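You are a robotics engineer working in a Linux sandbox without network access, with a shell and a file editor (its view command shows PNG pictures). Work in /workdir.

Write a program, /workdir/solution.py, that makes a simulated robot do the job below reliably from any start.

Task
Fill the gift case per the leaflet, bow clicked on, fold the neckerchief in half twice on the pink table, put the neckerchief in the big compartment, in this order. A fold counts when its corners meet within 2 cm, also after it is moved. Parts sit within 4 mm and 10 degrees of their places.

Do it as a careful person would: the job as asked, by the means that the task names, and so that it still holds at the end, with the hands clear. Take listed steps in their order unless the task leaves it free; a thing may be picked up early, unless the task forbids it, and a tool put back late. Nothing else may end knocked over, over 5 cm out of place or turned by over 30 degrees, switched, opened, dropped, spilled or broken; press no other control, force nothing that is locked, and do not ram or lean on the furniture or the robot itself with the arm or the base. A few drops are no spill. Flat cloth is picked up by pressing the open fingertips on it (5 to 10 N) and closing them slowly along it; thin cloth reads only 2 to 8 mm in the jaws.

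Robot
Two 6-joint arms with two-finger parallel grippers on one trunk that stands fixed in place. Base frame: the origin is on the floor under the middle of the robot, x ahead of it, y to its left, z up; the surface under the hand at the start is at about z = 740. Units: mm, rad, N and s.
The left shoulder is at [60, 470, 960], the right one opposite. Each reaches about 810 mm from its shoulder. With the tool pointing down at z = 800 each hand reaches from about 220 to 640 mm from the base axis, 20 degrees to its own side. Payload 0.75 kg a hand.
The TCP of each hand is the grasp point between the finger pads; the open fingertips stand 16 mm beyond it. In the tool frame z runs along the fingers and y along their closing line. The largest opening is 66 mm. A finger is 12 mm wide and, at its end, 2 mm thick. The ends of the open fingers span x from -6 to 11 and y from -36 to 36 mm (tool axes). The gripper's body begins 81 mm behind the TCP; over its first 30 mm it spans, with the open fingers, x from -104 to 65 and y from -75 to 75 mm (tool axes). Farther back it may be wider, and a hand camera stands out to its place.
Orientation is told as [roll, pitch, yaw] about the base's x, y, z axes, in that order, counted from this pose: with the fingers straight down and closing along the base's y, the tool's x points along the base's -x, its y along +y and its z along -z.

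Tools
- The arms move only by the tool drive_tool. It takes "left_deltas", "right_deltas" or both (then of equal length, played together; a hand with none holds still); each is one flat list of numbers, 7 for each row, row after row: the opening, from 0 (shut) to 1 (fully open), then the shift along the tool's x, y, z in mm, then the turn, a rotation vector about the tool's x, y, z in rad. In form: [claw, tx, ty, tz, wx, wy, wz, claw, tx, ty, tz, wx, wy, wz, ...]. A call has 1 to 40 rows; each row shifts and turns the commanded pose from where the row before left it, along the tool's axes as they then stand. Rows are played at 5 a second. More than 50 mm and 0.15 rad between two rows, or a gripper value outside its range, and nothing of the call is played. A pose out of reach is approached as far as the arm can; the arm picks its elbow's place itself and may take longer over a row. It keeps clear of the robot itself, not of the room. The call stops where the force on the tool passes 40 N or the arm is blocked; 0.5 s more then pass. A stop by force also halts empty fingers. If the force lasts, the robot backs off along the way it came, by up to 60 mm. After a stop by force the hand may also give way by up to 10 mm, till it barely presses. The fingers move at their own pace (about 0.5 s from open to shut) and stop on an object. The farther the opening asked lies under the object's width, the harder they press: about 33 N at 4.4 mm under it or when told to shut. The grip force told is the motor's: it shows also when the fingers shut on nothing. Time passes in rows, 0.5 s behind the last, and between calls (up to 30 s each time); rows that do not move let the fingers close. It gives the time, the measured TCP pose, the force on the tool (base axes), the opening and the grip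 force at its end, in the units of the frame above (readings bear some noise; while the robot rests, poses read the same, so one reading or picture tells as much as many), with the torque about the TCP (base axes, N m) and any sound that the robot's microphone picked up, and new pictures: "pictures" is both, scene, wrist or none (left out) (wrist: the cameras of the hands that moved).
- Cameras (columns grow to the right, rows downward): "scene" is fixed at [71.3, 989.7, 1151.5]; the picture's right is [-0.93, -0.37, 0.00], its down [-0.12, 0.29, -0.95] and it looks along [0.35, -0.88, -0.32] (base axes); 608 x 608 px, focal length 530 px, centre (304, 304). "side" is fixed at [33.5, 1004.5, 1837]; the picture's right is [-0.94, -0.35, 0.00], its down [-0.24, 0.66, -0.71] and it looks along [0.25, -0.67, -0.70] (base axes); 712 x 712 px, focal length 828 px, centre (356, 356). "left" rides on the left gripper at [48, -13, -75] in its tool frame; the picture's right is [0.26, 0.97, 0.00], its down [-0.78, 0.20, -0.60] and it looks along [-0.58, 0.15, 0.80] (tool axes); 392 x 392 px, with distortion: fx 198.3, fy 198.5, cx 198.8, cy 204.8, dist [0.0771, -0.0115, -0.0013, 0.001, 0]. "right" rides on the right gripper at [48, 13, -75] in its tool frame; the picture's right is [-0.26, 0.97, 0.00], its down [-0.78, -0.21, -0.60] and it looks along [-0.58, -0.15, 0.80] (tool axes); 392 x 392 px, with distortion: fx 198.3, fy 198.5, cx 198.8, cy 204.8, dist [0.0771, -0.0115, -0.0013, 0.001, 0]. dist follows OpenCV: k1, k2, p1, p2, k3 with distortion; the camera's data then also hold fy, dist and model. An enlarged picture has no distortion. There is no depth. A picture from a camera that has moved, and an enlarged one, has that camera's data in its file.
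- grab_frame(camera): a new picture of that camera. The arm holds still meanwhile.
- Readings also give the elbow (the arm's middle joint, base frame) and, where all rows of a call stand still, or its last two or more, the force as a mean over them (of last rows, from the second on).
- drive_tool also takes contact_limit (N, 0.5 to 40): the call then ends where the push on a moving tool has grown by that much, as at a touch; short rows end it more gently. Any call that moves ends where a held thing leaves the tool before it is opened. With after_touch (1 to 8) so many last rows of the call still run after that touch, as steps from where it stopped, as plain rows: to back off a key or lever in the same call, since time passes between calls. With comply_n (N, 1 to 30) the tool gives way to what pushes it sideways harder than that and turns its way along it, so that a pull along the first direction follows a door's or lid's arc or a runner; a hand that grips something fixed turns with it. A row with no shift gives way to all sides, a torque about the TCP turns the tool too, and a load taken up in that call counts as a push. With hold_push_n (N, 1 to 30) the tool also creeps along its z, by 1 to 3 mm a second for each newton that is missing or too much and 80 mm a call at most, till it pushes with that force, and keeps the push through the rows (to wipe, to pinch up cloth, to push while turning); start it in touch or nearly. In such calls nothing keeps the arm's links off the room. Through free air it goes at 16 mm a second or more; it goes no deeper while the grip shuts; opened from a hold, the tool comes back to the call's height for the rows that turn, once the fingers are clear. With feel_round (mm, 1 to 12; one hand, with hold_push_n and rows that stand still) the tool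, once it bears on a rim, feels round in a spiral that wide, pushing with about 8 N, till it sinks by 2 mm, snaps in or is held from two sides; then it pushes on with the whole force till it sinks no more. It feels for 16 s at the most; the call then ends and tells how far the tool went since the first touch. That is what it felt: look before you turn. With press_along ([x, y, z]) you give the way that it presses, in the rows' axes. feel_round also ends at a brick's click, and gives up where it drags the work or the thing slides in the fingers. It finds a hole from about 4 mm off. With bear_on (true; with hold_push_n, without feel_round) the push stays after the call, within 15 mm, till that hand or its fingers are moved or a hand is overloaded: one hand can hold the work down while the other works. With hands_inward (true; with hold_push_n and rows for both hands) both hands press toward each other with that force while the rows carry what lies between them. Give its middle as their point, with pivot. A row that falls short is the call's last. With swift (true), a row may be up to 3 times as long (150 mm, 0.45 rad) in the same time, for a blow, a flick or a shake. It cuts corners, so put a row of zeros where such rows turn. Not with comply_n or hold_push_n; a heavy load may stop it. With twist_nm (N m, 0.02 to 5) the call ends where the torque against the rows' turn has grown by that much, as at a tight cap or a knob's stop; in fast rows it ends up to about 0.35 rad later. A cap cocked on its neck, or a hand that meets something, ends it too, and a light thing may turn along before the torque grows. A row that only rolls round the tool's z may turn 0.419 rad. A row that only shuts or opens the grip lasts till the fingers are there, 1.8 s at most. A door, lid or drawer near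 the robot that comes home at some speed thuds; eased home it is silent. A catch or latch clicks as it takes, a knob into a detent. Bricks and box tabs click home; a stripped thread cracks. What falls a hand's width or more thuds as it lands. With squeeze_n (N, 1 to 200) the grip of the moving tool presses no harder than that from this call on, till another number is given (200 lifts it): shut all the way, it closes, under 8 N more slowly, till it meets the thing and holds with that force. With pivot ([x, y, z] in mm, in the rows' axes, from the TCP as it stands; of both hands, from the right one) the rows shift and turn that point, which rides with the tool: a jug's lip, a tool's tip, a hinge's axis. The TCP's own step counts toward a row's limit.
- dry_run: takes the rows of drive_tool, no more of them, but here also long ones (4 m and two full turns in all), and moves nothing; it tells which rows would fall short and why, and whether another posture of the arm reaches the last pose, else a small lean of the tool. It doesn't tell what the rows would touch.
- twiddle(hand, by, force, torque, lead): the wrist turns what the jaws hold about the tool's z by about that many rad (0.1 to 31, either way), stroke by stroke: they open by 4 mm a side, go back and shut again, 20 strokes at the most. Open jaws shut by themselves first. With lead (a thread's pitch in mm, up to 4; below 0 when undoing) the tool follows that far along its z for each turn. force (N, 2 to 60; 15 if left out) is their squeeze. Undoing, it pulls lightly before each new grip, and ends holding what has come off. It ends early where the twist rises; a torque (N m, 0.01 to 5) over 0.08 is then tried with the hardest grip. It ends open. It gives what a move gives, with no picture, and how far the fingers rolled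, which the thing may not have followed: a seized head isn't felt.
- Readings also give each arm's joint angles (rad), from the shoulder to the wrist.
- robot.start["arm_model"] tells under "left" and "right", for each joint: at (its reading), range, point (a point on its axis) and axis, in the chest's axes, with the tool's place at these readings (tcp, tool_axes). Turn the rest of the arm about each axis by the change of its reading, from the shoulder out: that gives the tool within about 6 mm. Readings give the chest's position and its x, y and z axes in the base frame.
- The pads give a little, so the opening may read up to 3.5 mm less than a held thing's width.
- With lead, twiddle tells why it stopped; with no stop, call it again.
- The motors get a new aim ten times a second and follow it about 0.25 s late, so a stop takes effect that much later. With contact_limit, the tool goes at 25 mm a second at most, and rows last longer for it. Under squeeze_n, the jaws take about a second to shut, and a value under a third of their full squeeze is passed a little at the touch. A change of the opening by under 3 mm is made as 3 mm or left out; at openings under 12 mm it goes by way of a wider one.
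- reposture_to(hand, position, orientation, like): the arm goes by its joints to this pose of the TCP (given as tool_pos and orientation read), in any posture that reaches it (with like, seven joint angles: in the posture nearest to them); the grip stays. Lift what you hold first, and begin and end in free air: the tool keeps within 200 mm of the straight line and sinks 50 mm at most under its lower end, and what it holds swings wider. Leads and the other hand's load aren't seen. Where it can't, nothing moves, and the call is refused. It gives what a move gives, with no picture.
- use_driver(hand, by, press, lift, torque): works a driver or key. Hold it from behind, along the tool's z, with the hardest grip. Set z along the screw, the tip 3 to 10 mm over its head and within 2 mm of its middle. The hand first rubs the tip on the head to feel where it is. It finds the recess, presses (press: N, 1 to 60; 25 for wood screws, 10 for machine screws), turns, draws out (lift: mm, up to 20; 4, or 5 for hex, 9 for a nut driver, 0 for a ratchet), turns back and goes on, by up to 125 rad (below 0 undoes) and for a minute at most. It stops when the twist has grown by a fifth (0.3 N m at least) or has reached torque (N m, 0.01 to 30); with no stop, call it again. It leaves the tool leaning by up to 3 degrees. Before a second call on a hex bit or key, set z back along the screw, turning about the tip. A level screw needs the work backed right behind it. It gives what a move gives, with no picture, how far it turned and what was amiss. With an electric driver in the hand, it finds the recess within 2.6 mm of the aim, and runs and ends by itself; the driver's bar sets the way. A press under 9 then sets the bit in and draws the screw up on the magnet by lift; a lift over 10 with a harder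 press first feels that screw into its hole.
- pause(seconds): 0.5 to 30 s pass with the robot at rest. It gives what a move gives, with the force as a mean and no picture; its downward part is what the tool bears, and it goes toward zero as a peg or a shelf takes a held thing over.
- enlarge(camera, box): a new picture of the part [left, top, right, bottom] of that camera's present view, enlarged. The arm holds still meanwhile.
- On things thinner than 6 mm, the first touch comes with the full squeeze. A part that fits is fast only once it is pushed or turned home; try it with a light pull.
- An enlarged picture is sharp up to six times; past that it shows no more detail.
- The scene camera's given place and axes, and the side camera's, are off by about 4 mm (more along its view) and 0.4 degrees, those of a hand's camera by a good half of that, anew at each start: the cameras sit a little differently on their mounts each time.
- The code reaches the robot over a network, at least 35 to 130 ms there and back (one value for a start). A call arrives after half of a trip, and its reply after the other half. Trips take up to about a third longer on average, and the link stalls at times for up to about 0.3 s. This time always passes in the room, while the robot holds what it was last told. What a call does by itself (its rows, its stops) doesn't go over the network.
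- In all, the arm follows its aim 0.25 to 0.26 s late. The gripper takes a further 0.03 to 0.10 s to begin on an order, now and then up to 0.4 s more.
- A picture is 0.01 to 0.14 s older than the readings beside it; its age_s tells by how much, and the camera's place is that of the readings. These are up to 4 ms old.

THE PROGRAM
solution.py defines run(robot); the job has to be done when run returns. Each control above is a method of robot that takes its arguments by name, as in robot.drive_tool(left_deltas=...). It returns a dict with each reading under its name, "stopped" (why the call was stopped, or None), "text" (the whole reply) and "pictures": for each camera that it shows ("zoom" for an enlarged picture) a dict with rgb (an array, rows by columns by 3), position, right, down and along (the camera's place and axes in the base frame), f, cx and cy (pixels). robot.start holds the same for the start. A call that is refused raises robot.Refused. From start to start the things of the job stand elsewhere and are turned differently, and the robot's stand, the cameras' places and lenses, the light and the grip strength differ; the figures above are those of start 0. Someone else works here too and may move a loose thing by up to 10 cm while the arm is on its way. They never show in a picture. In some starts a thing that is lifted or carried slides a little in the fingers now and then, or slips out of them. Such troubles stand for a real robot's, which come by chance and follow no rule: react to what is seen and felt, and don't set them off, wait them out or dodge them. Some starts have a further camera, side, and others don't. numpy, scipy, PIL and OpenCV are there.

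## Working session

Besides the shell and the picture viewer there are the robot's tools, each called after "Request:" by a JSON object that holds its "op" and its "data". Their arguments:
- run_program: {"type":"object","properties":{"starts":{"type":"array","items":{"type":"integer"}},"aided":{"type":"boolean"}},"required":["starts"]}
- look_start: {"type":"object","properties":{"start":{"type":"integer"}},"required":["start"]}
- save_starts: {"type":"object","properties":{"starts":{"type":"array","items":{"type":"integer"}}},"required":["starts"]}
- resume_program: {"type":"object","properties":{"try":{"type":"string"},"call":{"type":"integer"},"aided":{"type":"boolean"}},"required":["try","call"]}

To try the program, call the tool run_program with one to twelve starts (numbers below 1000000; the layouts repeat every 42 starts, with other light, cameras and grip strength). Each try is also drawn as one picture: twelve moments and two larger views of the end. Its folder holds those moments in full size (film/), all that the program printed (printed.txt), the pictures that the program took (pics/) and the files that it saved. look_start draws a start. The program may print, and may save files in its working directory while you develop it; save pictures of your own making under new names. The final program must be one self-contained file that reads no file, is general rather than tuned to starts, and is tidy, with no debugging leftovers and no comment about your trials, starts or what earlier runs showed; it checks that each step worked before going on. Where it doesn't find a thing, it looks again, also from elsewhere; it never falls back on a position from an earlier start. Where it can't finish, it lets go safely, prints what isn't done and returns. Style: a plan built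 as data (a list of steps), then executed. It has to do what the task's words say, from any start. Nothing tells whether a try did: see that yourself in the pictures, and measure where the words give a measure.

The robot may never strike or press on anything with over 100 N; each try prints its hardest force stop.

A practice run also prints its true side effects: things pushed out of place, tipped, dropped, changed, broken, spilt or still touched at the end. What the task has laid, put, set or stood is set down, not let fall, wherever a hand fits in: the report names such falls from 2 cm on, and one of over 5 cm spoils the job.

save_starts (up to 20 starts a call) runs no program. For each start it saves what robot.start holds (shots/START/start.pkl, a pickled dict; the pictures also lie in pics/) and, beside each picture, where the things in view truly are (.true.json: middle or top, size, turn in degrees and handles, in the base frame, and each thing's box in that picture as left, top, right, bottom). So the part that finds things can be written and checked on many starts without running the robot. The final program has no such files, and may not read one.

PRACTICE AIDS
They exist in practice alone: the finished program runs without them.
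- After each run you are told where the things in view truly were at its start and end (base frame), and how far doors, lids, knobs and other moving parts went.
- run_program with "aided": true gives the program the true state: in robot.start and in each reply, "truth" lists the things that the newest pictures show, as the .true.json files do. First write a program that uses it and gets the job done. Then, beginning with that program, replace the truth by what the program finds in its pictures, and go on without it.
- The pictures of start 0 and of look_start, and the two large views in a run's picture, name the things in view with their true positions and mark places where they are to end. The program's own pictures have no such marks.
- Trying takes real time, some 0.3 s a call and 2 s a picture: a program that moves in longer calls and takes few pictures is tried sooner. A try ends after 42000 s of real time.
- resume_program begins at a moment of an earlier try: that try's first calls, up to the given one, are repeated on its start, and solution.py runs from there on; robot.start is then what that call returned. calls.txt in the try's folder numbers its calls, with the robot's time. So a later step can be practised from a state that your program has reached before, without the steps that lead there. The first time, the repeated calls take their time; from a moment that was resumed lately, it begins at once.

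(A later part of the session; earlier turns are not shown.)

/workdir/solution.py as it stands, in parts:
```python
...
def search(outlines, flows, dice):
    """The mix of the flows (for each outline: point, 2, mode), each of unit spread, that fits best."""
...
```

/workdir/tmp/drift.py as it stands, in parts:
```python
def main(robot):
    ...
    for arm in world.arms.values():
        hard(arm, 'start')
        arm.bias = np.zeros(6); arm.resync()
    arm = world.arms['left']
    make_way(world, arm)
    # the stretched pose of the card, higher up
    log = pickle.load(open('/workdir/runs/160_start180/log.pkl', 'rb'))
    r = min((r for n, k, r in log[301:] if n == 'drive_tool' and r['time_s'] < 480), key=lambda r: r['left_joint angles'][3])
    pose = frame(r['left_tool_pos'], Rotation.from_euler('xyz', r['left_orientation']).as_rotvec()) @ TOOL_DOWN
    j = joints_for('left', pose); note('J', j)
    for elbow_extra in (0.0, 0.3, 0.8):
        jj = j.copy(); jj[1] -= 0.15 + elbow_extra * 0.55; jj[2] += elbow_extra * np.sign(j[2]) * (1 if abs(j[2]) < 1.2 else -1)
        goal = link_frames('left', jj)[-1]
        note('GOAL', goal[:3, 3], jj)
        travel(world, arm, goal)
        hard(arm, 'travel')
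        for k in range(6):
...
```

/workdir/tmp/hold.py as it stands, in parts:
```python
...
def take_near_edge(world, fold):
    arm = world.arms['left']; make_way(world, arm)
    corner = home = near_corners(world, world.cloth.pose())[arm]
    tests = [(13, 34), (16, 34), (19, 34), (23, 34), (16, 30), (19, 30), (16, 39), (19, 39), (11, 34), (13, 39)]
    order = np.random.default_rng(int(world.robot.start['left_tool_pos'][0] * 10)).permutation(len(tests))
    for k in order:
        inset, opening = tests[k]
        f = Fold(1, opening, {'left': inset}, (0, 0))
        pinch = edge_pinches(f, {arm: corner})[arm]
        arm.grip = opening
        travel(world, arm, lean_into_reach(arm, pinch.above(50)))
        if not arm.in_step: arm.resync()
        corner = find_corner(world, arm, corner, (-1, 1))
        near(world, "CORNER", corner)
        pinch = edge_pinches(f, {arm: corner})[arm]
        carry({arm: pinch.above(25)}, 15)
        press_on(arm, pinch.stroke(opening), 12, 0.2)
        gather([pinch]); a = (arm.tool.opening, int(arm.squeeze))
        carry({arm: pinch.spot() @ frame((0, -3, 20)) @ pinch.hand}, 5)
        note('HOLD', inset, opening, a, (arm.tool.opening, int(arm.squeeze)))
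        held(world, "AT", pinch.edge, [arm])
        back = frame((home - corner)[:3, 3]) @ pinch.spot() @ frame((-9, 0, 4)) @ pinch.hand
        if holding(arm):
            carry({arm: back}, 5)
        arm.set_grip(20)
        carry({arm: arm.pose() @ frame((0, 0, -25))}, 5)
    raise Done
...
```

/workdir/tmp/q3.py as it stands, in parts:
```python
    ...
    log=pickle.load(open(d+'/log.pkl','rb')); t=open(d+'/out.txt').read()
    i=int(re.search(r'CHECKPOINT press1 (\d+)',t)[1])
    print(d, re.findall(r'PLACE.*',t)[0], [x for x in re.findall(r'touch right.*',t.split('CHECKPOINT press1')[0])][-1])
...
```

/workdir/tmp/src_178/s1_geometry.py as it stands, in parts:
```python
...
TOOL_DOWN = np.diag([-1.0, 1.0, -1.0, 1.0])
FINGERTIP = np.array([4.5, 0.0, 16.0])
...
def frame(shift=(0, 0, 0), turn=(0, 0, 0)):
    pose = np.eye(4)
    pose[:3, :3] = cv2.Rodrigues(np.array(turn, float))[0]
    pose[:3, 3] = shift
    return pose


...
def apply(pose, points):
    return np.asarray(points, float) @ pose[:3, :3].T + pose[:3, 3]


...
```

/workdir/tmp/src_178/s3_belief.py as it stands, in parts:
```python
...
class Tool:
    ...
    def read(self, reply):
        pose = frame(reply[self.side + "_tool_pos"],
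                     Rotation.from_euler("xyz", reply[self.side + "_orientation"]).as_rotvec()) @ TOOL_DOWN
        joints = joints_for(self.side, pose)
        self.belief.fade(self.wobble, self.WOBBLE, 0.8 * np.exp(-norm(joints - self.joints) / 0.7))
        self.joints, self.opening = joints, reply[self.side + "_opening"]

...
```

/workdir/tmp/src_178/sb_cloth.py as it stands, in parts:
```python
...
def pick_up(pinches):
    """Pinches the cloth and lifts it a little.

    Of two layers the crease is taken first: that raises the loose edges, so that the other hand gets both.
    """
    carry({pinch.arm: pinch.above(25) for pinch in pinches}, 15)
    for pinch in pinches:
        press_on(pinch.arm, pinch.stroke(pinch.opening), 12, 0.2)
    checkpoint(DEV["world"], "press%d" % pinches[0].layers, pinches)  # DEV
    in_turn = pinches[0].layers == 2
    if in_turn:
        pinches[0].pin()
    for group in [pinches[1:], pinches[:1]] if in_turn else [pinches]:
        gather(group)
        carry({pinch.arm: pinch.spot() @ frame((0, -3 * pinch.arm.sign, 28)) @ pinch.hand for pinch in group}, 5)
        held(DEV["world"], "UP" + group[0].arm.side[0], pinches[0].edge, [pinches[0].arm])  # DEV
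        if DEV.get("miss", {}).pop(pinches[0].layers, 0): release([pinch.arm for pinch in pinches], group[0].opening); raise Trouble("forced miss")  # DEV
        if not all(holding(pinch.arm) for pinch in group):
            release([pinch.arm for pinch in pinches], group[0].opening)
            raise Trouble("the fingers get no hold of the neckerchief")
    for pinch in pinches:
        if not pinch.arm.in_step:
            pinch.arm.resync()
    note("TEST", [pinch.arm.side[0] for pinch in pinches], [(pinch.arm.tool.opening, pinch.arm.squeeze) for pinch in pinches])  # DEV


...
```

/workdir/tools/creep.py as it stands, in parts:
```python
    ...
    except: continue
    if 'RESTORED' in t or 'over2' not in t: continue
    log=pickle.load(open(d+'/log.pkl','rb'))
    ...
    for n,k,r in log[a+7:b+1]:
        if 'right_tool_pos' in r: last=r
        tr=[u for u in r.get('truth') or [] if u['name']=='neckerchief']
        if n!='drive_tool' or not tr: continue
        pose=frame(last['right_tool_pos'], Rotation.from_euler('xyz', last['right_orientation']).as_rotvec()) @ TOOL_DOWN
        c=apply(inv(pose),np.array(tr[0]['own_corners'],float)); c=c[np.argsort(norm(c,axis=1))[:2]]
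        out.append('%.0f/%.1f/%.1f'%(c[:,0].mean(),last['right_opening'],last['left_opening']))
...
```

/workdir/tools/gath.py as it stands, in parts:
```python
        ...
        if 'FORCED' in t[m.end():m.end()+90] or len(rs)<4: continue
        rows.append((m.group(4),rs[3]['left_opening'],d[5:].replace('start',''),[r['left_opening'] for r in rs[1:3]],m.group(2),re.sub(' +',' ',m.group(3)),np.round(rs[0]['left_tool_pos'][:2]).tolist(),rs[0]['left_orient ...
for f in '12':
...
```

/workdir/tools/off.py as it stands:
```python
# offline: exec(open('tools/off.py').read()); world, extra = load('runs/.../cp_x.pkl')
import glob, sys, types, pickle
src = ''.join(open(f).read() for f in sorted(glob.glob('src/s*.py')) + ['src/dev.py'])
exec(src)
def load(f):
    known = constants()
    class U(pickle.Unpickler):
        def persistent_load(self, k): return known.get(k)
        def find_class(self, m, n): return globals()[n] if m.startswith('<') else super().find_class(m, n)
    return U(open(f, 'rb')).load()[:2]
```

Request:
{"op": "run_program", "data": {"starts": [211,202,199,191,177,194], "aided": true}}

```text
start 211: the program ran to its end; ended at 487 s after 277 calls; force stops 0; side effects: none; picture: runs/181_start211/film.png
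truly, at the start (base frame, mm): long divider middle [415.0, 202.0, 765.0], turned 0.0 degrees; short divider middle [285.0, 333.0, 765.0], turned -90.0 degrees; short divider middle [285.0, 297.0, 765.0], turned -90.0 degrees; short divider middle [285.0, 261.0, 765.0], turned -90.0 degrees; greeting card middle [285.0, 369.0, 767.0], turned 0.0 degrees; soap box middle [642.0, 387.0, 779.0], turned -51.0 degrees; rose water bottle middle [327.0, 462.0, 785.0], turned -22.0 degrees; amber oil bottle middle [364.0, 338.0, 785.0], turned 147.0 degrees; incense box middle [543.0, 365.0, 779.0], turned -153.0 degrees; red bow middle [650.0, 154.0, 752.0], turned 178.0 degrees; neckerchief middle [415.0, -256.0, 740.0], its own corners [[257.0, -75.0, 740.0], [234.0, -414.0, 740.0], [573.0, -437.0, 740.0], [596.0, -98.0, 740.0]], 100% lying open; pink table top [580.0, -70.0, 740.0], turned -90.0 degrees; big compartment top [447.0, 45.0, 746.0], turned -90.0 degrees; gift case middle [415.0, 45.0, 765.0], turned -90.0 degrees
truly, at the end (base frame, mm): long divider middle [415.0, 202.0, 765.0], turned 0.0 degrees; short divider middle [285.0, 333.0, 765.0], turned -90.0 degrees; short divider middle [285.0, 297.0, 765.0], turned -90.0 degrees; short divider middle [285.0, 261.0, 765.0], turned -90.0 degrees; greeting card middle [285.0, 369.0, 767.0], turned 0.0 degrees; soap box middle [642.0, 387.0, 779.0], turned -51.0 degrees; rose water bottle middle [327.0, 462.0, 785.0], turned -22.0 degrees; amber oil bottle middle [364.0, 338.0, 785.0], turned 147.0 degrees; incense box middle [543.0, 365.0, 779.0], turned -153.0 degrees; red bow middle [650.0, 154.0, 752.0], turned 178.0 degrees; neckerchief middle [423.0, 60.0, 749.0], its own corners [[365.0, -13.0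, 749.0], [374.0, -17.0, 747.0], [368.0, -7.0, 749.0], [372.0, -16.0, 746.0]], 20% lying open; pink table top [580.0, -70.0, 740.0], turned -90.0 degrees; big compartment top [428.0, 65.0, 746.0], turned -90.0 degrees; gift case middle [397.0, 65.0, 765.0], turned -90.0 degrees

start 202: the program ran to its end; ended at 496 s after 300 calls; force stops 0; side effects: none; picture: runs/181_start202/film.png
truly, at the start (base frame, mm): long divider middle [503.0, 431.0, 759.0], turned -96.0 degrees; short divider middle [335.0, 333.0, 765.0], turned -90.0 degrees; short divider middle [335.0, 297.0, 765.0], turned -90.0 degrees; short divider middle [335.0, 261.0, 765.0], turned -90.0 degrees; greeting card middle [335.0, 369.0, 767.0], turned 0.0 degrees; soap box middle [599.0, 326.0, 779.0], turned -4.0 degrees; rose water bottle middle [636.0, 226.0, 785.0], turned 96.0 degrees; amber oil bottle middle [483.0, 262.0, 785.0], turned 165.0 degrees; incense box middle [699.0, 349.0, 779.0], turned -83.0 degrees; red bow middle [335.0, 411.0, 752.0], turned 92.0 degrees; neckerchief middle [424.0, -261.0, 740.0], its own corners [[255.0, -90.0, 740.0], [253.0, -430.0, 740.0], [593.0, -432.0, 740.0], [595.0, -92.0, 740.0]], 100% lying open; pink table top [630.0, -70.0, 740.0], turned -90.0 degrees; big compartment top [497.0, 45.0, 746.0], turned -90.0 degrees; gift case middle [465.0, 45.0, 765.0], turned -90.0 degrees
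truly, at the end (base frame, mm): long divider middle [503.0, 431.0, 759.0], turned -96.0 degrees; short divider middle [335.0, 333.0, 765.0], turned -90.0 degrees; short divider middle [335.0, 297.0, 765.0], turned -90.0 degrees; short divider middle [335.0, 261.0, 765.0], turned -90.0 degrees; greeting card middle [335.0, 369.0, 767.0], turned 0.0 degrees; soap box middle [599.0, 326.0, 779.0], turned -4.0 degrees; rose water bottle middle [636.0, 226.0, 785.0], turned 96.0 degrees; amber oil bottle middle [483.0, 262.0, 785.0], turned 165.0 degrees; incense box middle [699.0, 349.0, 779.0], turned -83.0 degrees; red bow middle [335.0, 411.0, 752.0], turned 92.0 degrees; neckerchief middle [419.0, 56.0, 750.0], its own corners [[358.0, -10.0, 746.0], [354.0, -8.0, 752.0], [349.0, -6.0, 754.0], [359.0, -7.0, 746.0]], 19% lying open; pink table top [630.0, -70.0, 740.0], turned -90.0 degrees; big compartment top [435.0, 71.0, 746.0], turned -89.0 degrees; gift case middle [404.0, 70.0, 765.0], turned -89.0 degrees

start 199: the program ran to its end; ended at 487 s after 301 calls; force stops 0; side effects: none; picture: runs/181_start199/film.png
truly, at the start (base frame, mm): long divider middle [415.0, 202.0, 765.0], turned 0.0 degrees; short divider middle [285.0, 333.0, 765.0], turned -90.0 degrees; short divider middle [285.0, 297.0, 765.0], turned -90.0 degrees; short divider middle [285.0, 261.0, 765.0], turned -90.0 degrees; greeting card middle [285.0, 369.0, 767.0], turned 0.0 degrees; soap box middle [540.0, 255.0, 779.0], turned -88.0 degrees; rose water bottle middle [550.0, 489.0, 785.0], turned 38.0 degrees; amber oil bottle middle [482.0, 460.0, 785.0], turned -100.0 degrees; incense box middle [351.0, 372.0, 779.0], turned 171.0 degrees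; red bow middle [566.0, 334.0, 752.0], turned 6.0 degrees; neckerchief middle [441.0, -331.0, 740.0], its own corners [[337.0, -114.0, 740.0], [224.0, -435.0, 740.0], [545.0, -548.0, 740.0], [658.0, -227.0, 740.0]], 100% lying open; pink table top [580.0, -70.0, 740.0], turned -90.0 degrees; big compartment top [447.0, 45.0, 746.0], turned -90.0 degrees; gift case middle [415.0, 45.0, 765.0], turned -90.0 degrees
truly, at the end (base frame, mm): long divider middle [415.0, 202.0, 765.0], turned 0.0 degrees; short divider middle [285.0, 333.0, 765.0], turned -90.0 degrees; short divider middle [285.0, 297.0, 765.0], turned -90.0 degrees; short divider middle [285.0, 261.0, 765.0], turned -90.0 degrees; greeting card middle [285.0, 369.0, 767.0], turned 0.0 degrees; soap box middle [540.0, 255.0, 779.0], turned -88.0 degrees; rose water bottle middle [550.0, 489.0, 785.0], turned 38.0 degrees; amber oil bottle middle [482.0, 460.0, 785.0], turned -100.0 degrees; incense box middle [351.0, 372.0, 779.0], turned 171.0 degrees; red bow middle [566.0, 334.0, 752.0], turned 6.0 degrees; neckerchief middle [414.0, 59.0, 750.0], its own corners [[354.0, -8.0, 746.0], [357.0, -6.0, 753.0], [351.0, -6.0, 755.0], [356.0, -4.0, 746.0]], 20% lying open; pink table top [580.0, -70.0, 740.0], turned -90.0 degrees; big compartment top [427.0, 69.0, 746.0], turned -90.0 degrees; gift case middle [395.0, 69.0, 765.0], turned -90.0 degrees; gift case leaflet middle [755.0, 51.0, 873.0], turned -94.0 degrees

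start 191: the program ran to its end; ended at 640 s after 369 calls; force stops 0; side effects: none; picture: runs/181_start191/film.png
truly, at the start (base frame, mm): long divider middle [415.0, 202.0, 765.0], turned 0.0 degrees; short divider middle [285.0, 333.0, 765.0], turned -90.0 degrees; short divider middle [285.0, 297.0, 765.0], turned -90.0 degrees; short divider middle [285.0, 261.0, 765.0], turned -90.0 degrees; greeting card middle [285.0, 369.0, 767.0], turned 0.0 degrees; soap box middle [519.0, 256.0, 779.0], turned 65.0 degrees; rose water bottle middle [562.0, 458.0, 785.0], turned 149.0 degrees; amber oil bottle middle [474.0, 414.0, 785.0], turned -39.0 degrees; incense box middle [657.0, 367.0, 779.0], turned -83.0 degrees; red bow middle [612.0, 234.0, 752.0], turned -30.0 degrees; neckerchief middle [404.0, -264.0, 740.0], its own corners [[224.0, -104.0, 740.0], [244.0, -444.0, 740.0], [584.0, -424.0, 740.0], [564.0, -84.0, 740.0]], 100% lying open; pink table top [580.0, -70.0, 740.0], turned -90.0 degrees; big compartment top [447.0, 45.0, 746.0], turned -90.0 degrees; gift case middle [415.0, 45.0, 765.0], turned -90.0 degrees
truly, at the end (base frame, mm): long divider middle [415.0, 202.0, 765.0], turned 0.0 degrees; short divider middle [285.0, 333.0, 765.0], turned -90.0 degrees; short divider middle [285.0, 297.0, 765.0], turned -90.0 degrees; short divider middle [285.0, 261.0, 765.0], turned -90.0 degrees; greeting card middle [285.0, 369.0, 767.0], turned 0.0 degrees; soap box middle [519.0, 256.0, 779.0], turned 65.0 degrees; rose water bottle middle [562.0, 458.0, 785.0], turned 149.0 degrees; amber oil bottle middle [474.0, 414.0, 785.0], turned -39.0 degrees; incense box middle [657.0, 367.0, 779.0], turned -83.0 degrees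; red bow middle [612.0, 234.0, 752.0], turned -30.0 degrees; neckerchief middle [423.0, 53.0, 751.0], its own corners [[346.0, 2.0, 746.0], [346.0, 3.0, 749.0], [418.0, 93.0, 756.0], [376.0, 3.0, 746.0]], 18% lying open; pink table top [580.0, -70.0, 740.0], turned -90.0 degrees; big compartment top [427.0, 65.0, 746.0], turned -90.0 degrees; gift case middle [395.0, 65.0, 765.0], turned -90.0 degrees

start 177: the program ran to its end; ended at 628 s after 372 calls; force stops 0; side effects: none; picture: runs/181_start177/film.png
truly, at the start (base frame, mm): long divider middle [415.0, 202.0, 765.0], turned 0.0 degrees; short divider middle [285.0, 333.0, 765.0], turned -90.0 degrees; short divider middle [285.0, 297.0, 765.0], turned -90.0 degrees; short divider middle [285.0, 261.0, 765.0], turned -90.0 degrees; greeting card middle [285.0, 369.0, 767.0], turned 0.0 degrees; soap box middle [463.0, 302.0, 779.0], turned 13.0 degrees; rose water bottle middle [481.0, 430.0, 785.0], turned -144.0 degrees; amber oil bottle middle [585.0, 247.0, 785.0], turned 162.0 degrees; incense box middle [626.0, 356.0, 779.0], turned -103.0 degrees; red bow middle [371.0, 318.0, 752.0], turned 40.0 degrees; neckerchief middle [457.0, -299.0, 740.0], its own corners [[335.0, -92.0, 740.0], [250.0, -421.0, 740.0], [579.0, -506.0, 740.0], [664.0, -177.0, 743.0]], 100% lying open; pink table top [580.0, -70.0, 740.0], turned -90.0 degrees; big compartment top [447.0, 45.0, 746.0], turned -90.0 degrees; gift case middle [415.0, 45.0, 765.0], turned -90.0 degrees; gift case leaflet middle [721.0, -24.0, 873.0], turned -98.0 degrees
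truly, at the end (base frame, mm): long divider middle [415.0, 202.0, 765.0], turned 0.0 degrees; short divider middle [285.0, 333.0, 765.0], turned -90.0 degrees; short divider middle [285.0, 297.0, 765.0], turned -90.0 degrees; short divider middle [285.0, 261.0, 765.0], turned -90.0 degrees; greeting card middle [285.0, 369.0, 767.0], turned 0.0 degrees; soap box middle [463.0, 302.0, 779.0], turned 13.0 degrees; rose water bottle middle [481.0, 430.0, 785.0], turned -144.0 degrees; amber oil bottle middle [585.0, 247.0, 785.0], turned 162.0 degrees; incense box middle [626.0, 356.0, 779.0], turned -103.0 degrees; red bow middle [371.0, 318.0, 752.0], turned 40.0 degrees; neckerchief middle [417.0, 64.0, 751.0], its own corners [[389.0, 10.0, 747.0], [381.0, 3.0, 747.0], [362.0, 7.0, 755.0], [363.0, -6.0, 747.0]], 17% lying open; pink table top [580.0, -70.0, 740.0], turned -90.0 degrees; big compartment top [427.0, 64.0, 746.0], turned -90.0 degrees; gift case middle [396.0, 64.0, 765.0], turned -90.0 degrees; gift case leaflet middle [721.0, -24.0, 873.0], turned -98.0 degrees

start 194: the program ran to its end; ended at 455 s after 272 calls; force stops 0; side effects: none; picture: runs/181_start194/film.png
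truly, at the start (base frame, mm): long divider middle [415.0, 202.0, 765.0], turned 0.0 degrees; short divider middle [285.0, 333.0, 765.0], turned -90.0 degrees; short divider middle [285.0, 297.0, 765.0], turned -90.0 degrees; short divider middle [285.0, 261.0, 765.0], turned -90.0 degrees; greeting card middle [285.0, 369.0, 767.0], turned 0.0 degrees; soap box middle [487.0, 357.0, 779.0], turned -92.0 degrees; rose water bottle middle [421.0, 292.0, 785.0], turned -76.0 degrees; amber oil bottle middle [359.0, 388.0, 785.0], turned -124.0 degrees; incense box middle [532.0, 261.0, 779.0], turned 137.0 degrees; red bow middle [610.0, 222.0, 752.0], turned 19.0 degrees; neckerchief middle [417.0, -299.0, 740.0], its own corners [[243.0, -133.0, 740.0], [251.0, -473.0, 740.0], [591.0, -465.0, 740.0], [583.0, -125.0, 740.0]], 100% lying open; pink table top [580.0, -70.0, 740.0], turned -90.0 degrees; big compartment top [447.0, 45.0, 746.0], turned -90.0 degrees; gift case middle [415.0, 45.0, 765.0], turned -90.0 degrees
truly, at the end (base frame, mm): long divider middle [415.0, 202.0, 765.0], turned 0.0 degrees; short divider middle [285.0, 333.0, 765.0], turned -90.0 degrees; short divider middle [285.0, 297.0, 765.0], turned -90.0 degrees; short divider middle [285.0, 261.0, 765.0], turned -90.0 degrees; greeting card middle [285.0, 369.0, 767.0], turned 0.0 degrees; soap box middle [487.0, 357.0, 779.0], turned -92.0 degrees; rose water bottle middle [421.0, 292.0, 785.0], turned -76.0 degrees; amber oil bottle middle [359.0, 388.0, 785.0], turned -124.0 degrees; incense box middle [532.0, 261.0, 779.0], turned 137.0 degrees; red bow middle [610.0, 222.0, 752.0], turned 19.0 degrees; neckerchief middle [422.0, 61.0, 751.0], its own corners [[359.0, -9.0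, 746.0], [360.0, -10.0, 750.0], [360.0, -11.0, 751.0], [363.0, -10.0, 746.0]], 20% lying open; pink table top [580.0, -70.0, 740.0], turned -90.0 degrees; big compartment top [426.0, 65.0, 746.0], turned -90.0 degrees; gift case middle [395.0, 65.0, 765.0], turned -90.0 degrees
```

```bash
cd /workdir; for d in runs/181_*; do echo "$(basename $d) $(grep -E 'SHUT|CARRY|HELD|REL1|SMO1|TROUBLE|RETRY|END4|INCASE' $d/out.txt | cut -d' ' -f2- | sed 's/gap //; s/the fingers get no hold of the neckerchief/miss/; s/, /,/g' | tr '\n' ' ')"; done; cat tools/lh.py
```

```text
181_start177 SHUT [(1.7,11.6),(1.5,32.8)] CARRY STOP [1.7,0.0] TROUBLE miss SHUT [(1.7,33.4),(2.5,5.6)] HELD1 [[0,-16,7]] [[-6,15,0]] REL1 37 xy 37 [[-26,-26,1],[-16,2,8]] [2,0] 19 0.42 SMO1 34 xy 33 [[-26,-21,4],[-16,1,8]] [3,3] 18 0.41 SHUT [(1.9,6.7)] SHUT [(1.9,33.3)] HELD2 [[0,1,4],[0,-17,2]] [] RETRY landing END4 36 xy 36 [[-18,31,1],[-12,16,2],[-21,-5,4]] [-3,-2] 29 0.20 SHUT [(2.7,5.4)] INCASE4 31 xy 31 [[-16,26,0],[-9,18,0],[-13,-1,8]] [68,-58] 35 0.17 
181_start191 SHUT [(1.8,31.0),(1.8,2.9)] CARRY STOP [1.8,0.0] TROUBLE miss SHUT [(1.8,31.1),(1.8,3.7)] HELD1 [[-1,-13,11]] [[-4,18,4]] REL1 34 xy 34 [[30,-11,3],[33,6,0]] [-29,-1] 16 0.49 SMO1 33 xy 33 [[31,-11,3],[32,5,0]] [-28,-1] 16 0.50 SHUT [(2.1,1.1)] SHUT [(1.8,4.3)] HELD2 [[-11,-14,-3],[-20,12,-25]] [] END4 141 xy 139 [[3,-31,0],[9,-24,7],[-111,47,31]] [-10,25] 44 0.23 SHUT [(1.8,31.3)] INCASE4 116 xy 116 [[1,-30,0],[0,-30,3],[-90,42,10]] [64,-47] 41 0.18 
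181_start194 SHUT [(1.6,30.7),(1.6,9.8)] HELD1 [[-1,-14,6]] [[-1,12,7]] REL1 15 xy 8 [[-2,-8,13],[0,5,8]] [-1,-6] 13 0.49 SMO1 11 xy 11 [[6,-9,0],[-1,5,8]] [0,-6] 10 0.49 SHUT [(1.8,10.0)] SHUT [(1.8,5.4)] HELD2 [[-2,-22,16],[-1,-19,12]] [] END4 7 xy 3 [[0,-3,0],[0,-3,4],[-1,-1,7]] [0,-1] 36 0.22 SHUT [(3.0,8.4)] INCASE4 6 xy 4 [[-1,-4,0],[0,-3,4],[1,-3,5]] [76,-59] 43 0.20 
181_start199 SHUT [(1.8,12.5),(1.8,8.8)] HELD1 [[-2,-10,4]] [[-1,14,5]] REL1 9 xy 4 [[1,-4,8],[-2,3,8]] [3,0] 11 0.48 SMO1 9 xy 6 [[3,-5,3],[-2,3,8]] [3,1] 9 0.49 SHUT [(1.9,3.9)] SHUT [(1.9,4.9)] HELD2 [[-7,-15,2],[-2,-21,2]] [] END4 14 xy 14 [[3,3,1],[-2,4,7],[-8,-5,1]] [-7,0] 40 0.22 SHUT [(1.9,9.3)] INCASE4 10 xy 6 [[4,-2,0],[2,1,7],[2,-5,9]] [73,-68] 43 0.20 
181_start202 SHUT [(1.7,23.0),(1.7,0.9)] HELD1 [[-3,-12,8]] [[-1,20,0]] REL1 6 xy 6 [[1,-3,2],[1,6,1]] [0,-2] 11 0.48 SMO1 5 xy 5 [[0,-3,1],[0,5,1]] [1,-1] 8 0.48 SHUT [(1.7,22.7)] SHUT [(2.0,5.4)] HELD2 [[-3,-11,15],[-4,-17,12]] [] END4 12 xy 9 [[3,4,0],[4,3,6],[-2,-3,9]] [-12,-3] 26 0.22 SHUT [(2.7,4.0)] INCASE4 13 xy 10 [[3,-1,0],[1,-5,6],[-1,-10,8]] [77,-74] 39 0.19 
181_start211 SHUT [(1.8,18.1),(1.8,4.9)] HELD1 [[-3,-11,8]] [[-16,11,-5]] REL1 21 xy 21 [[-19,-7,4],[0,7,3]] [0,-4] 11 0.48 SMO1 17 xy 10 [[-2,-10,14],[0,7,3]] [0,-4] 14 0.48 SHUT [(1.8,4.5)] SHUT [(1.8,32.7)] HELD2 [[-2,-5,16],[-3,-18,3]] [] END4 12 xy 12 [[-9,-3,3],[0,4,2],[-10,0,3]] [-11,-5] 21 0.22 SHUT [(2.8,9.4)] INCASE4 12 xy 12 [[-3,-7,3],[1,2,1],[-9,-4,3]] [82,-53] 28 0.20 
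import pickle,sys,re,glob
for d in sorted(glob.glob('runs/%s_*'%sys.argv[1])):
    log=pickle.load(open(d+'/log.pkl','rb'))
    t=open(d+'/out.txt').read(); m=re.search(r'(\d+) SHUT',t)
    if not m: continue
    t0=int(m[1])-0.6
    print(d[5:],re.search(r'CORNER left (.*)',t)[1],[(r['left_opening'],int(r['left_finger_force'])) for n,k,r in log if n=='drive_tool' and t0<r['time_s']<t0+6][:3], re.findall(r'touch left (\[.*?\])',t.split('STEP first fold')[1])[0])
```

```bash
cd /workdir && cat > tools/lift.py <<'E'
exec(open('tools/off.py').read())
import glob,sys
def tip(r,s):
    return apply(frame(r[s+'_tool_pos'], Rotation.from_euler('xyz', r[s+'_orientation']).as_rotvec()) @ TOOL_DOWN, FINGERTIP)
I=lambda a:str(np.round(a).astype(int).tolist()).replace(' ','')
for d in sorted(glob.glob('runs/1[6-9]*')):
    if int(d[5:8])<int(sys.argv[1]) or int(d[5:8]) in (170,171): continue
    try: t=open(d+'/out.txt').read()
    except: continue
    if 'RESTORED' in t or 'press1' not in t: continue
    log=pickle.load(open(d+'/log.pkl','rb'))
    a=int(re.findall(r'CHECKPOINT press1 (\d+)',t)[0])
    rs=[r for n,k,r in log[a:a+12] if n=='drive_tool']
    j=next(i for i,r in enumerate(rs) if r['left_tool_pos'][2]>rs[0]['left_tool_pos'][2]+8)
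    p,g,l=rs[0],rs[j-1],rs[j]
    D=lambda r:norm(tip(r,'left')-tip(r,'right'))
    lean=np.arccos(-(Rotation.from_euler('xyz', p['left_orientation']).as_matrix()@TOOL_DOWN[:3,:3])[2,2])
    cs=[np.array([u for u in r['truth'] if u['name']=='neckerchief'][0]['own_corners']) for r in (p,g)]
    print(d[5:].replace('_start','/'),'LOST' if l['left_opening']<0.2 else '    ','%.2f'%lean,'L',I(tip(g,'left')-tip(p,'left')),I(tip(l,'left')-tip(g,'left')),'dD %.1f %.1f'%(D(g)-D(p),D(l)-D(g)),[r['left_opening'] for r in rs[1:j+1]],int(g['left_finger_force']),I(g['left_ft_force']),I(cs[1][0]-cs[0][0]),I(cs[1][3]-cs[0][3])[:-3],re.findall(r'row (\d+)',l['stopped'] or ''))
E
python3 tools/lift.py 172
```

```text
172/185      0.39 L [6,-1,1] [-2,0,26] dD 1.4 -7.2 [1.6, 1.3, 1.3] 17 [1,-7,6] [18,-3,0] [-20,-4 []
172/186 LOST 0.36 L [-3,0,1] [2,1,13] dD -1.6 0.5 [1.6, 0.0, 0.0] 25 [-1,-4,7] [5,-2,0] [-26,3 ['5']
172/188      0.43 L [-2,1,2] [11,-1,26] dD 3.1 -9.6 [1.6, 1.6, 1.2] 16 [-1,2,6] [10,3,1] [-30,-3 []
172/190      0.46 L [-2,1,0] [11,-2,27] dD 2.4 -9.9 [1.5, 1.7, 1.5] 16 [-2,2,6] [8,2,1] [-33,1 []
172/192 LOST 0.43 L [-1,2,-1] [4,1,13] dD 1.0 0.3 [2.2, 1.4, 0.0] 15 [1,-6,9] [8,1,0] [-24,-4 ['5']
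172/193      0.38 L [1,1,0] [7,-3,34] dD 0.7 -7.6 [1.9, 1.6, 1.3] 17 [0,-4,4] [10,-1,1] [-27,2 []
173/185      0.45 L [7,-1,0] [2,-2,26] dD 1.8 -8.2 [1.6, 1.6, 1.6] 16 [-1,-1,8] [16,-4,9] [-16,-37 []
173/186      0.42 L [-1,0,0] [9,0,28] dD -1.4 -2.1 [1.4, 1.4, 1.0] 16 [0,-6,8] [7,-2,2] [-26,2 []
173/190      0.53 L [-6,-2,0] [14,1,26] dD 0.9 -7.5 [1.9, 1.7, 1.7] 17 [0,-8,7] [6,-4,7] [-31,-2 []
173/192      0.51 L [3,3,-1] [6,-3,29] dD 0.6 -6.5 [1.7, 1.7, 1.7] 15 [0,-1,6] [14,-1,1] [-27,-5 []
174/194      0.49 L [-2,2,0] [8,0,23] dD 1.4 -3.9 [1.6, 1.6, 1.6] 15 [-1,5,6] [8,-1,4] [-27,-4 []
174/195      0.52 L [-4,1,-2] [11,-2,31] dD 6.0 -12.5 [1.5, 1.5, 1.5] 17 [1,-3,4] [-4,-12,0] [-35,0 []
174/196      0.56 L [1,-1,1] [7,-1,26] dD -0.8 -4.6 [1.9, 1.7, 1.7] 16 [0,-4,6] [11,-5,7] [-28,2 []
174/197      0.48 L [-2,0,1] [9,2,26] dD -0.9 -3.3 [1.8, 1.6, 1.6] 16 [0,-6,8] [8,-2,5] [-28,-5 []
174/198      0.48 L [0,-2,1] [9,1,26] dD 5.1 -12.6 [1.9, 1.7, 1.7] 16 [-1,-4,7] [-3,-18,0] [-29,4 []
174/199      0.50 L [-2,1,2] [10,-2,28] dD 2.0 -8.4 [1.6, 1.6, 1.6] 16 [-1,-2,7] [-1,-17,0] [-29,-2 []
175/101      0.44 L [7,0,0] [-3,3,18] dD 0.5 0.7 [1.8, 1.7, 1.7] 16 [1,-4,6] [15,-8,12] [-20,-2 []
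175/114      0.46 L [3,-2,1] [-1,4,18] dD -0.6 0.4 [1.8, 1.7, 1.7] 16 [-1,-4,9] [14,-9,11] [-25,0 []
175/143      0.42 L [5,-2,1] [2,0,24] dD -2.3 -1.5 [1.4, 1.4, 1.4] 13 [-1,-4,7] [16,-8,1] [-21,-1 []
175/156 LOST 0.45 L [3,-3,1] [4,1,26] dD -2.3 -4.9 [1.6, 1.4, 0.0] 17 [0,-6,9] [1,-18,0] [-23,-2 ['7']
175/185      0.43 L [10,1,0] [-5,-2,26] dD 0.1 -4.8 [1.8, 1.6, 1.5] 16 [1,-5,7] [7,-10,0] [-19,-4 []
175/198      0.48 L [2,-3,1] [5,3,26] dD -2.1 -3.7 [1.9, 1.7, 1.7] 17 [-1,-4,7] [9,-7,0] [-27,2 []
176/156      0.48 L [4,-4,1] [-3,2,16] dD -2.5 -2.5 [1.4, 1.6, 1.3] 17 [1,-6,7] [3,-20,0] [-22,-5 []
176/186      0.45 L [3,-2,1] [4,0,26] dD -3.4 -0.5 [1.8, 1.6, 1.6] 16 [0,-1,6] [10,-4,7] [-23,0 []
176/190      0.49 L [-5,0,0] [13,1,25] dD 2.3 -6.7 [1.7, 1.7, 1.7] 17 [1,-6,8] [-4,-18,0] [-34,0 []
176/192      0.48 L [-5,0,-1] [11,0,27] dD -1.6 -2.4 [2.0, 1.7, 1.7] 16 [-3,5,5] [5,-8,11] [-33,2 []
177/156      0.47 L [3,-4,1] [5,3,23] dD -3.7 -3.0 [1.8, 1.8, 1.6] 16 [0,-2,6] [8,-8,0] [-25,1 []
177/185      0.44 L [8,-1,0] [-6,2,23] dD -1.1 -1.5 [1.8, 1.6, 1.6] 16 [-1,-3,8] [17,-3,4] [-18,-6 []
177/186 LOST 0.41 L [-1,-1,1] [8,-1,29] dD -2.9 -2.9 [0.6, 0.6, 0.1] 32 [1,-3,8] [9,-5,9] [-22,-3 []
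177/192      0.47 L [-6,-1,-1] [15,3,28] dD -0.6 -0.7 [1.7, 1.7, 1.7] 15 [0,-5,9] [4,-4,4] [-37,0 []
180/155      0.47 L [3,1,1] [6,-2,27] dD -0.3 -4.9 [1.6, 1.2, 1.2] 17 [0,1,8] [13,-3,13] [-22,-8 []
180/191      0.44 L [-3,1,-3] [10,-1,29] dD 1.6 -4.1 [1.4, 1.4, 1.0] 16 [0,-4,6] [8,-3,1] [-28,0 []
180/193      0.42 L [4,2,-1] [6,-5,35] dD 1.5 -8.3 [1.6, 1.6, 1.6] 16 [0,2,8] [11,-2,8] [-19,-1 []
180/195      0.49 L [-4,1,-1] [11,-1,28] dD 4.5 -12.1 [1.9, 1.5, 1.5] 16 [0,-2,5] [6,-6,10] [-34,1 []
180/199      0.51 L [-4,-2,2] [11,2,23] dD 0.2 -5.0 [1.8, 1.8, 1.8] 16 [-1,-4,9] [9,-4,1] [-24,-5 []
180/211      0.49 L [-5,-2,2] [12,4,18] dD -1.1 -0.3 [1.8, 1.8, 1.8] 12 [0,-6,8] [-5,-18,0] [-35,0 []
181/177 LOST 0.46 L [-2,0,7] [10,-7,34] dD -1.7 -6.3 [1.5, 1.7, 0.0, 0.0] 25 [-1,2,0] [-2,-14,0] [-29,4, []
181/191 LOST 0.44 L [-3,1,-3] [3,-1,12] dD 1.6 -1.9 [1.8, 0.0, 0.0] 23 [1,-4,7] [11,-3,0] [-28,-3 ['3']
181/194      0.48 L [-3,-1,0] [12,2,22] dD -1.7 -2.0 [1.6, 1.4, 1.6] 15 [-1,-4,6] [7,-2,0] [-28,-1 []
181/199      0.50 L [-1,2,1] [8,-1,27] dD 2.3 -7.2 [1.8, 1.8, 1.8] 16 [0,-5,7] [10,-2,6] [-25,-6 []
181/202      0.45 L [-2,2,-1] [9,0,26] dD 6.2 -10.5 [1.7, 1.7, 1.7] 14 [0,-8,7] [4,-3,3] [-32,-1 []
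181/211      0.50 L [-3,-2,3] [12,2,27] dD -1.2 -4.1 [1.8, 1.8, 1.8] 16 [0,-5,9] [-4,-17,0] [-28,-9 []
```

```bash
cd /workdir && for f in $(ls -d runs/1[2-8]*/ | awk -F_ '!s[$1]++'); do echo "$(basename $f | cut -c1-3) $(grep -o -m1 'Fold(1, [^)]*)' $f/solution.py | tr -d ' "') $(grep -o -m1 'OUTSIDE = .*' $f/solution.py | tr -d ' ' | cut -c8-) $(grep -o -m1 'self.force = [0-9].*) *#' $f/solution.py | tr -d ' ' | cut -c12-18) $(grep -o -m1 'creep=[0-9.]*' $f/solution.py) $(sed -n '/^def gather/,/^def pick_up/p' $f/solution.py | grep -o 'squeeze_n=[0-9]*' | cut -c11- | tr '\n' ',') $(grep -o -m1 'beside_case(world, 2[^)]*)' $f/solution.py | tr -d ' ' | cut -c19-)"; done | uniq -f1; python3 tools/lift.py 120 >/dev/null 2>&1; sed -i "s/runs\/1\[6-9\]\*/runs\/1[2-9]*/" tools/lift.py; python3 - <<'E'
import glob,re,collections
c=collections.OrderedDict()
for d in sorted(glob.glob('runs/1[2-9]*')):
    try: t=open(d+'/out.txt').read()
    except: continue
    if 'RESTORED' in t or 'STEP first fold' not in t: continue
    f=t.split('STEP first fold')[1].split('STEP swing')[0]
    m=re.search(r"TEST \['r', 'l'\] \[\(([\d.]+).*?\(([\d.]+)|(CARRY STOP|no hold|RETRY pinch)",f)
    if m: c.setdefault(d[5:8],[]).append(m[2] or 'X')
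print('; '.join(k+': '+' '.join(v) for k,v in c.items()))
E
```

```text
120 Fold(1,34,{left:23,right:17},(-9,-4) =7 12+14*n creep=0.5 200,15, 286-2.5*k,-145,211)
137 Fold(1,34,{left:23,right:17},(-9,-4) =7 12+10*n creep=0.5 200,15, 286-2.5*k,-145,211)
139      
140 Fold(1,34,{left:23,right:17},(-9,-4) =7 12+10*n creep=0.5 200,15, 286-2.5*k,-145,211)
151 Fold(1,34,{left:23,right:17},(-9,-1) =7 12+10*n creep=0.5 200,15, 286-2.5*k,-145,211)
152 Fold(1,34,{left:23,right:17},(-9,-1) =7 12+10*n creep=0.5 200,, 286-2.5*k,-145,211)
154      
155 Fold(1,34,{left:23,right:17},(-9,-1) =7 12+10*n creep=0.5 200,, 286-2.5*k,-145,211)
156 Fold(1,34,{left:23,right:17},(-9,-1) =7 12+10*n creep=0.5 200,15, 286-2.5*k,-145,211)
164 Fold(1,34,{left:16,right:17},(-9,-2) =7 12+10*n creep=0.5 200,15, 286-2.5*k,-145,211)
165 Fold(1,34,{left:16,right:17},(-11,-2) =7 12+10*n creep=0.5 200,15, 286-2.5*k,-145,211)
169 Fold(1,34,{left:19,right:17},(-10.5,-2) =7 12+10*n creep=0.5 200,15, 286-2.5*k,-145,211)
172 Fold(1,34,{left:12,right:17},(-10.5,-2) =7 12+10*n creep=0.5 200,15, 286-2.5*k,-145,211)
174 Fold(1,34,{left:23,right:17},(-11,-2) =7 12+10*n creep=0.5 200,15, 286-2.5*k,-145,211)
181 Fold(1,34,{left:23,right:17},(-10,-1.5) =7 12+10*n creep=0.5 200,15, 286-2.5*k,-145,211)
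125: 1.5 1.8 1.6 1.8 1.2; 128: 1.6 1.6 1.7 1.3 1.7 1.6; 137: 1.6 1.7 1.7 1.7 1.7 1.7; 141: 1.7 1.7 0.6 1.2; 146: 1.1; 149: 1.6 1.6; 150: 1.7 1.7 1.4 1.5 1.6 1.7; 151: 1.2 0.7 1.6 1.6 0.7 1.6; 153: 1.6 0.9 1.6 1.6 1.4 1.6; 155: 0.8 1.6 1.6 1.6; 156: 1.6 X 1.5 1.6; 157: 1.6 1.7 1.5 1.6; 160: 1.8 1.7 1.6 1.6 1.6 1.8; 161: 1.9 1.6 1.7 1.6 1.8 1.6; 162: 0.4 1.7 1.6 1.8 1.6 1.6; 163: 1.2 1.5 0.9 1.4 1.4 1.3; 164: 0.9 1.4 1.2 1.3 1.4 1.1; 168: 1.4 X X 1.5 0.2 1.2; 169: X 0.2 0.6 1.4 X 1.0; 171: X X; 172: X X 1.2 1.5 X 1.3; 173: 1.6 1.0 1.7 1.7; 174: 1.6 1.5 1.7 1.6 X 1.6; 175: 1.7 1.7 1.4 X 1.5 1.7; 176: 1.8 1.7 1.7 1.7; 177: 1.8 1.6 1.7 1.7; 180: 1.2 1.0 1.6 1.5 1.8 1.8; 181: X X 1.6 1.8 1.7 1.8grep: runs/154_start33//solution.py: No such file or directory
grep: runs/154_start33//solution.py: No such file or directory
grep: runs/154_start33//solution.py: No such file or directory
grep: runs/154_start33//solution.py: No such file or directory
sed: can't read runs/154_start33//solution.py: No such file or directory
grep: runs/154_start33//solution.py: No such file or directory
```

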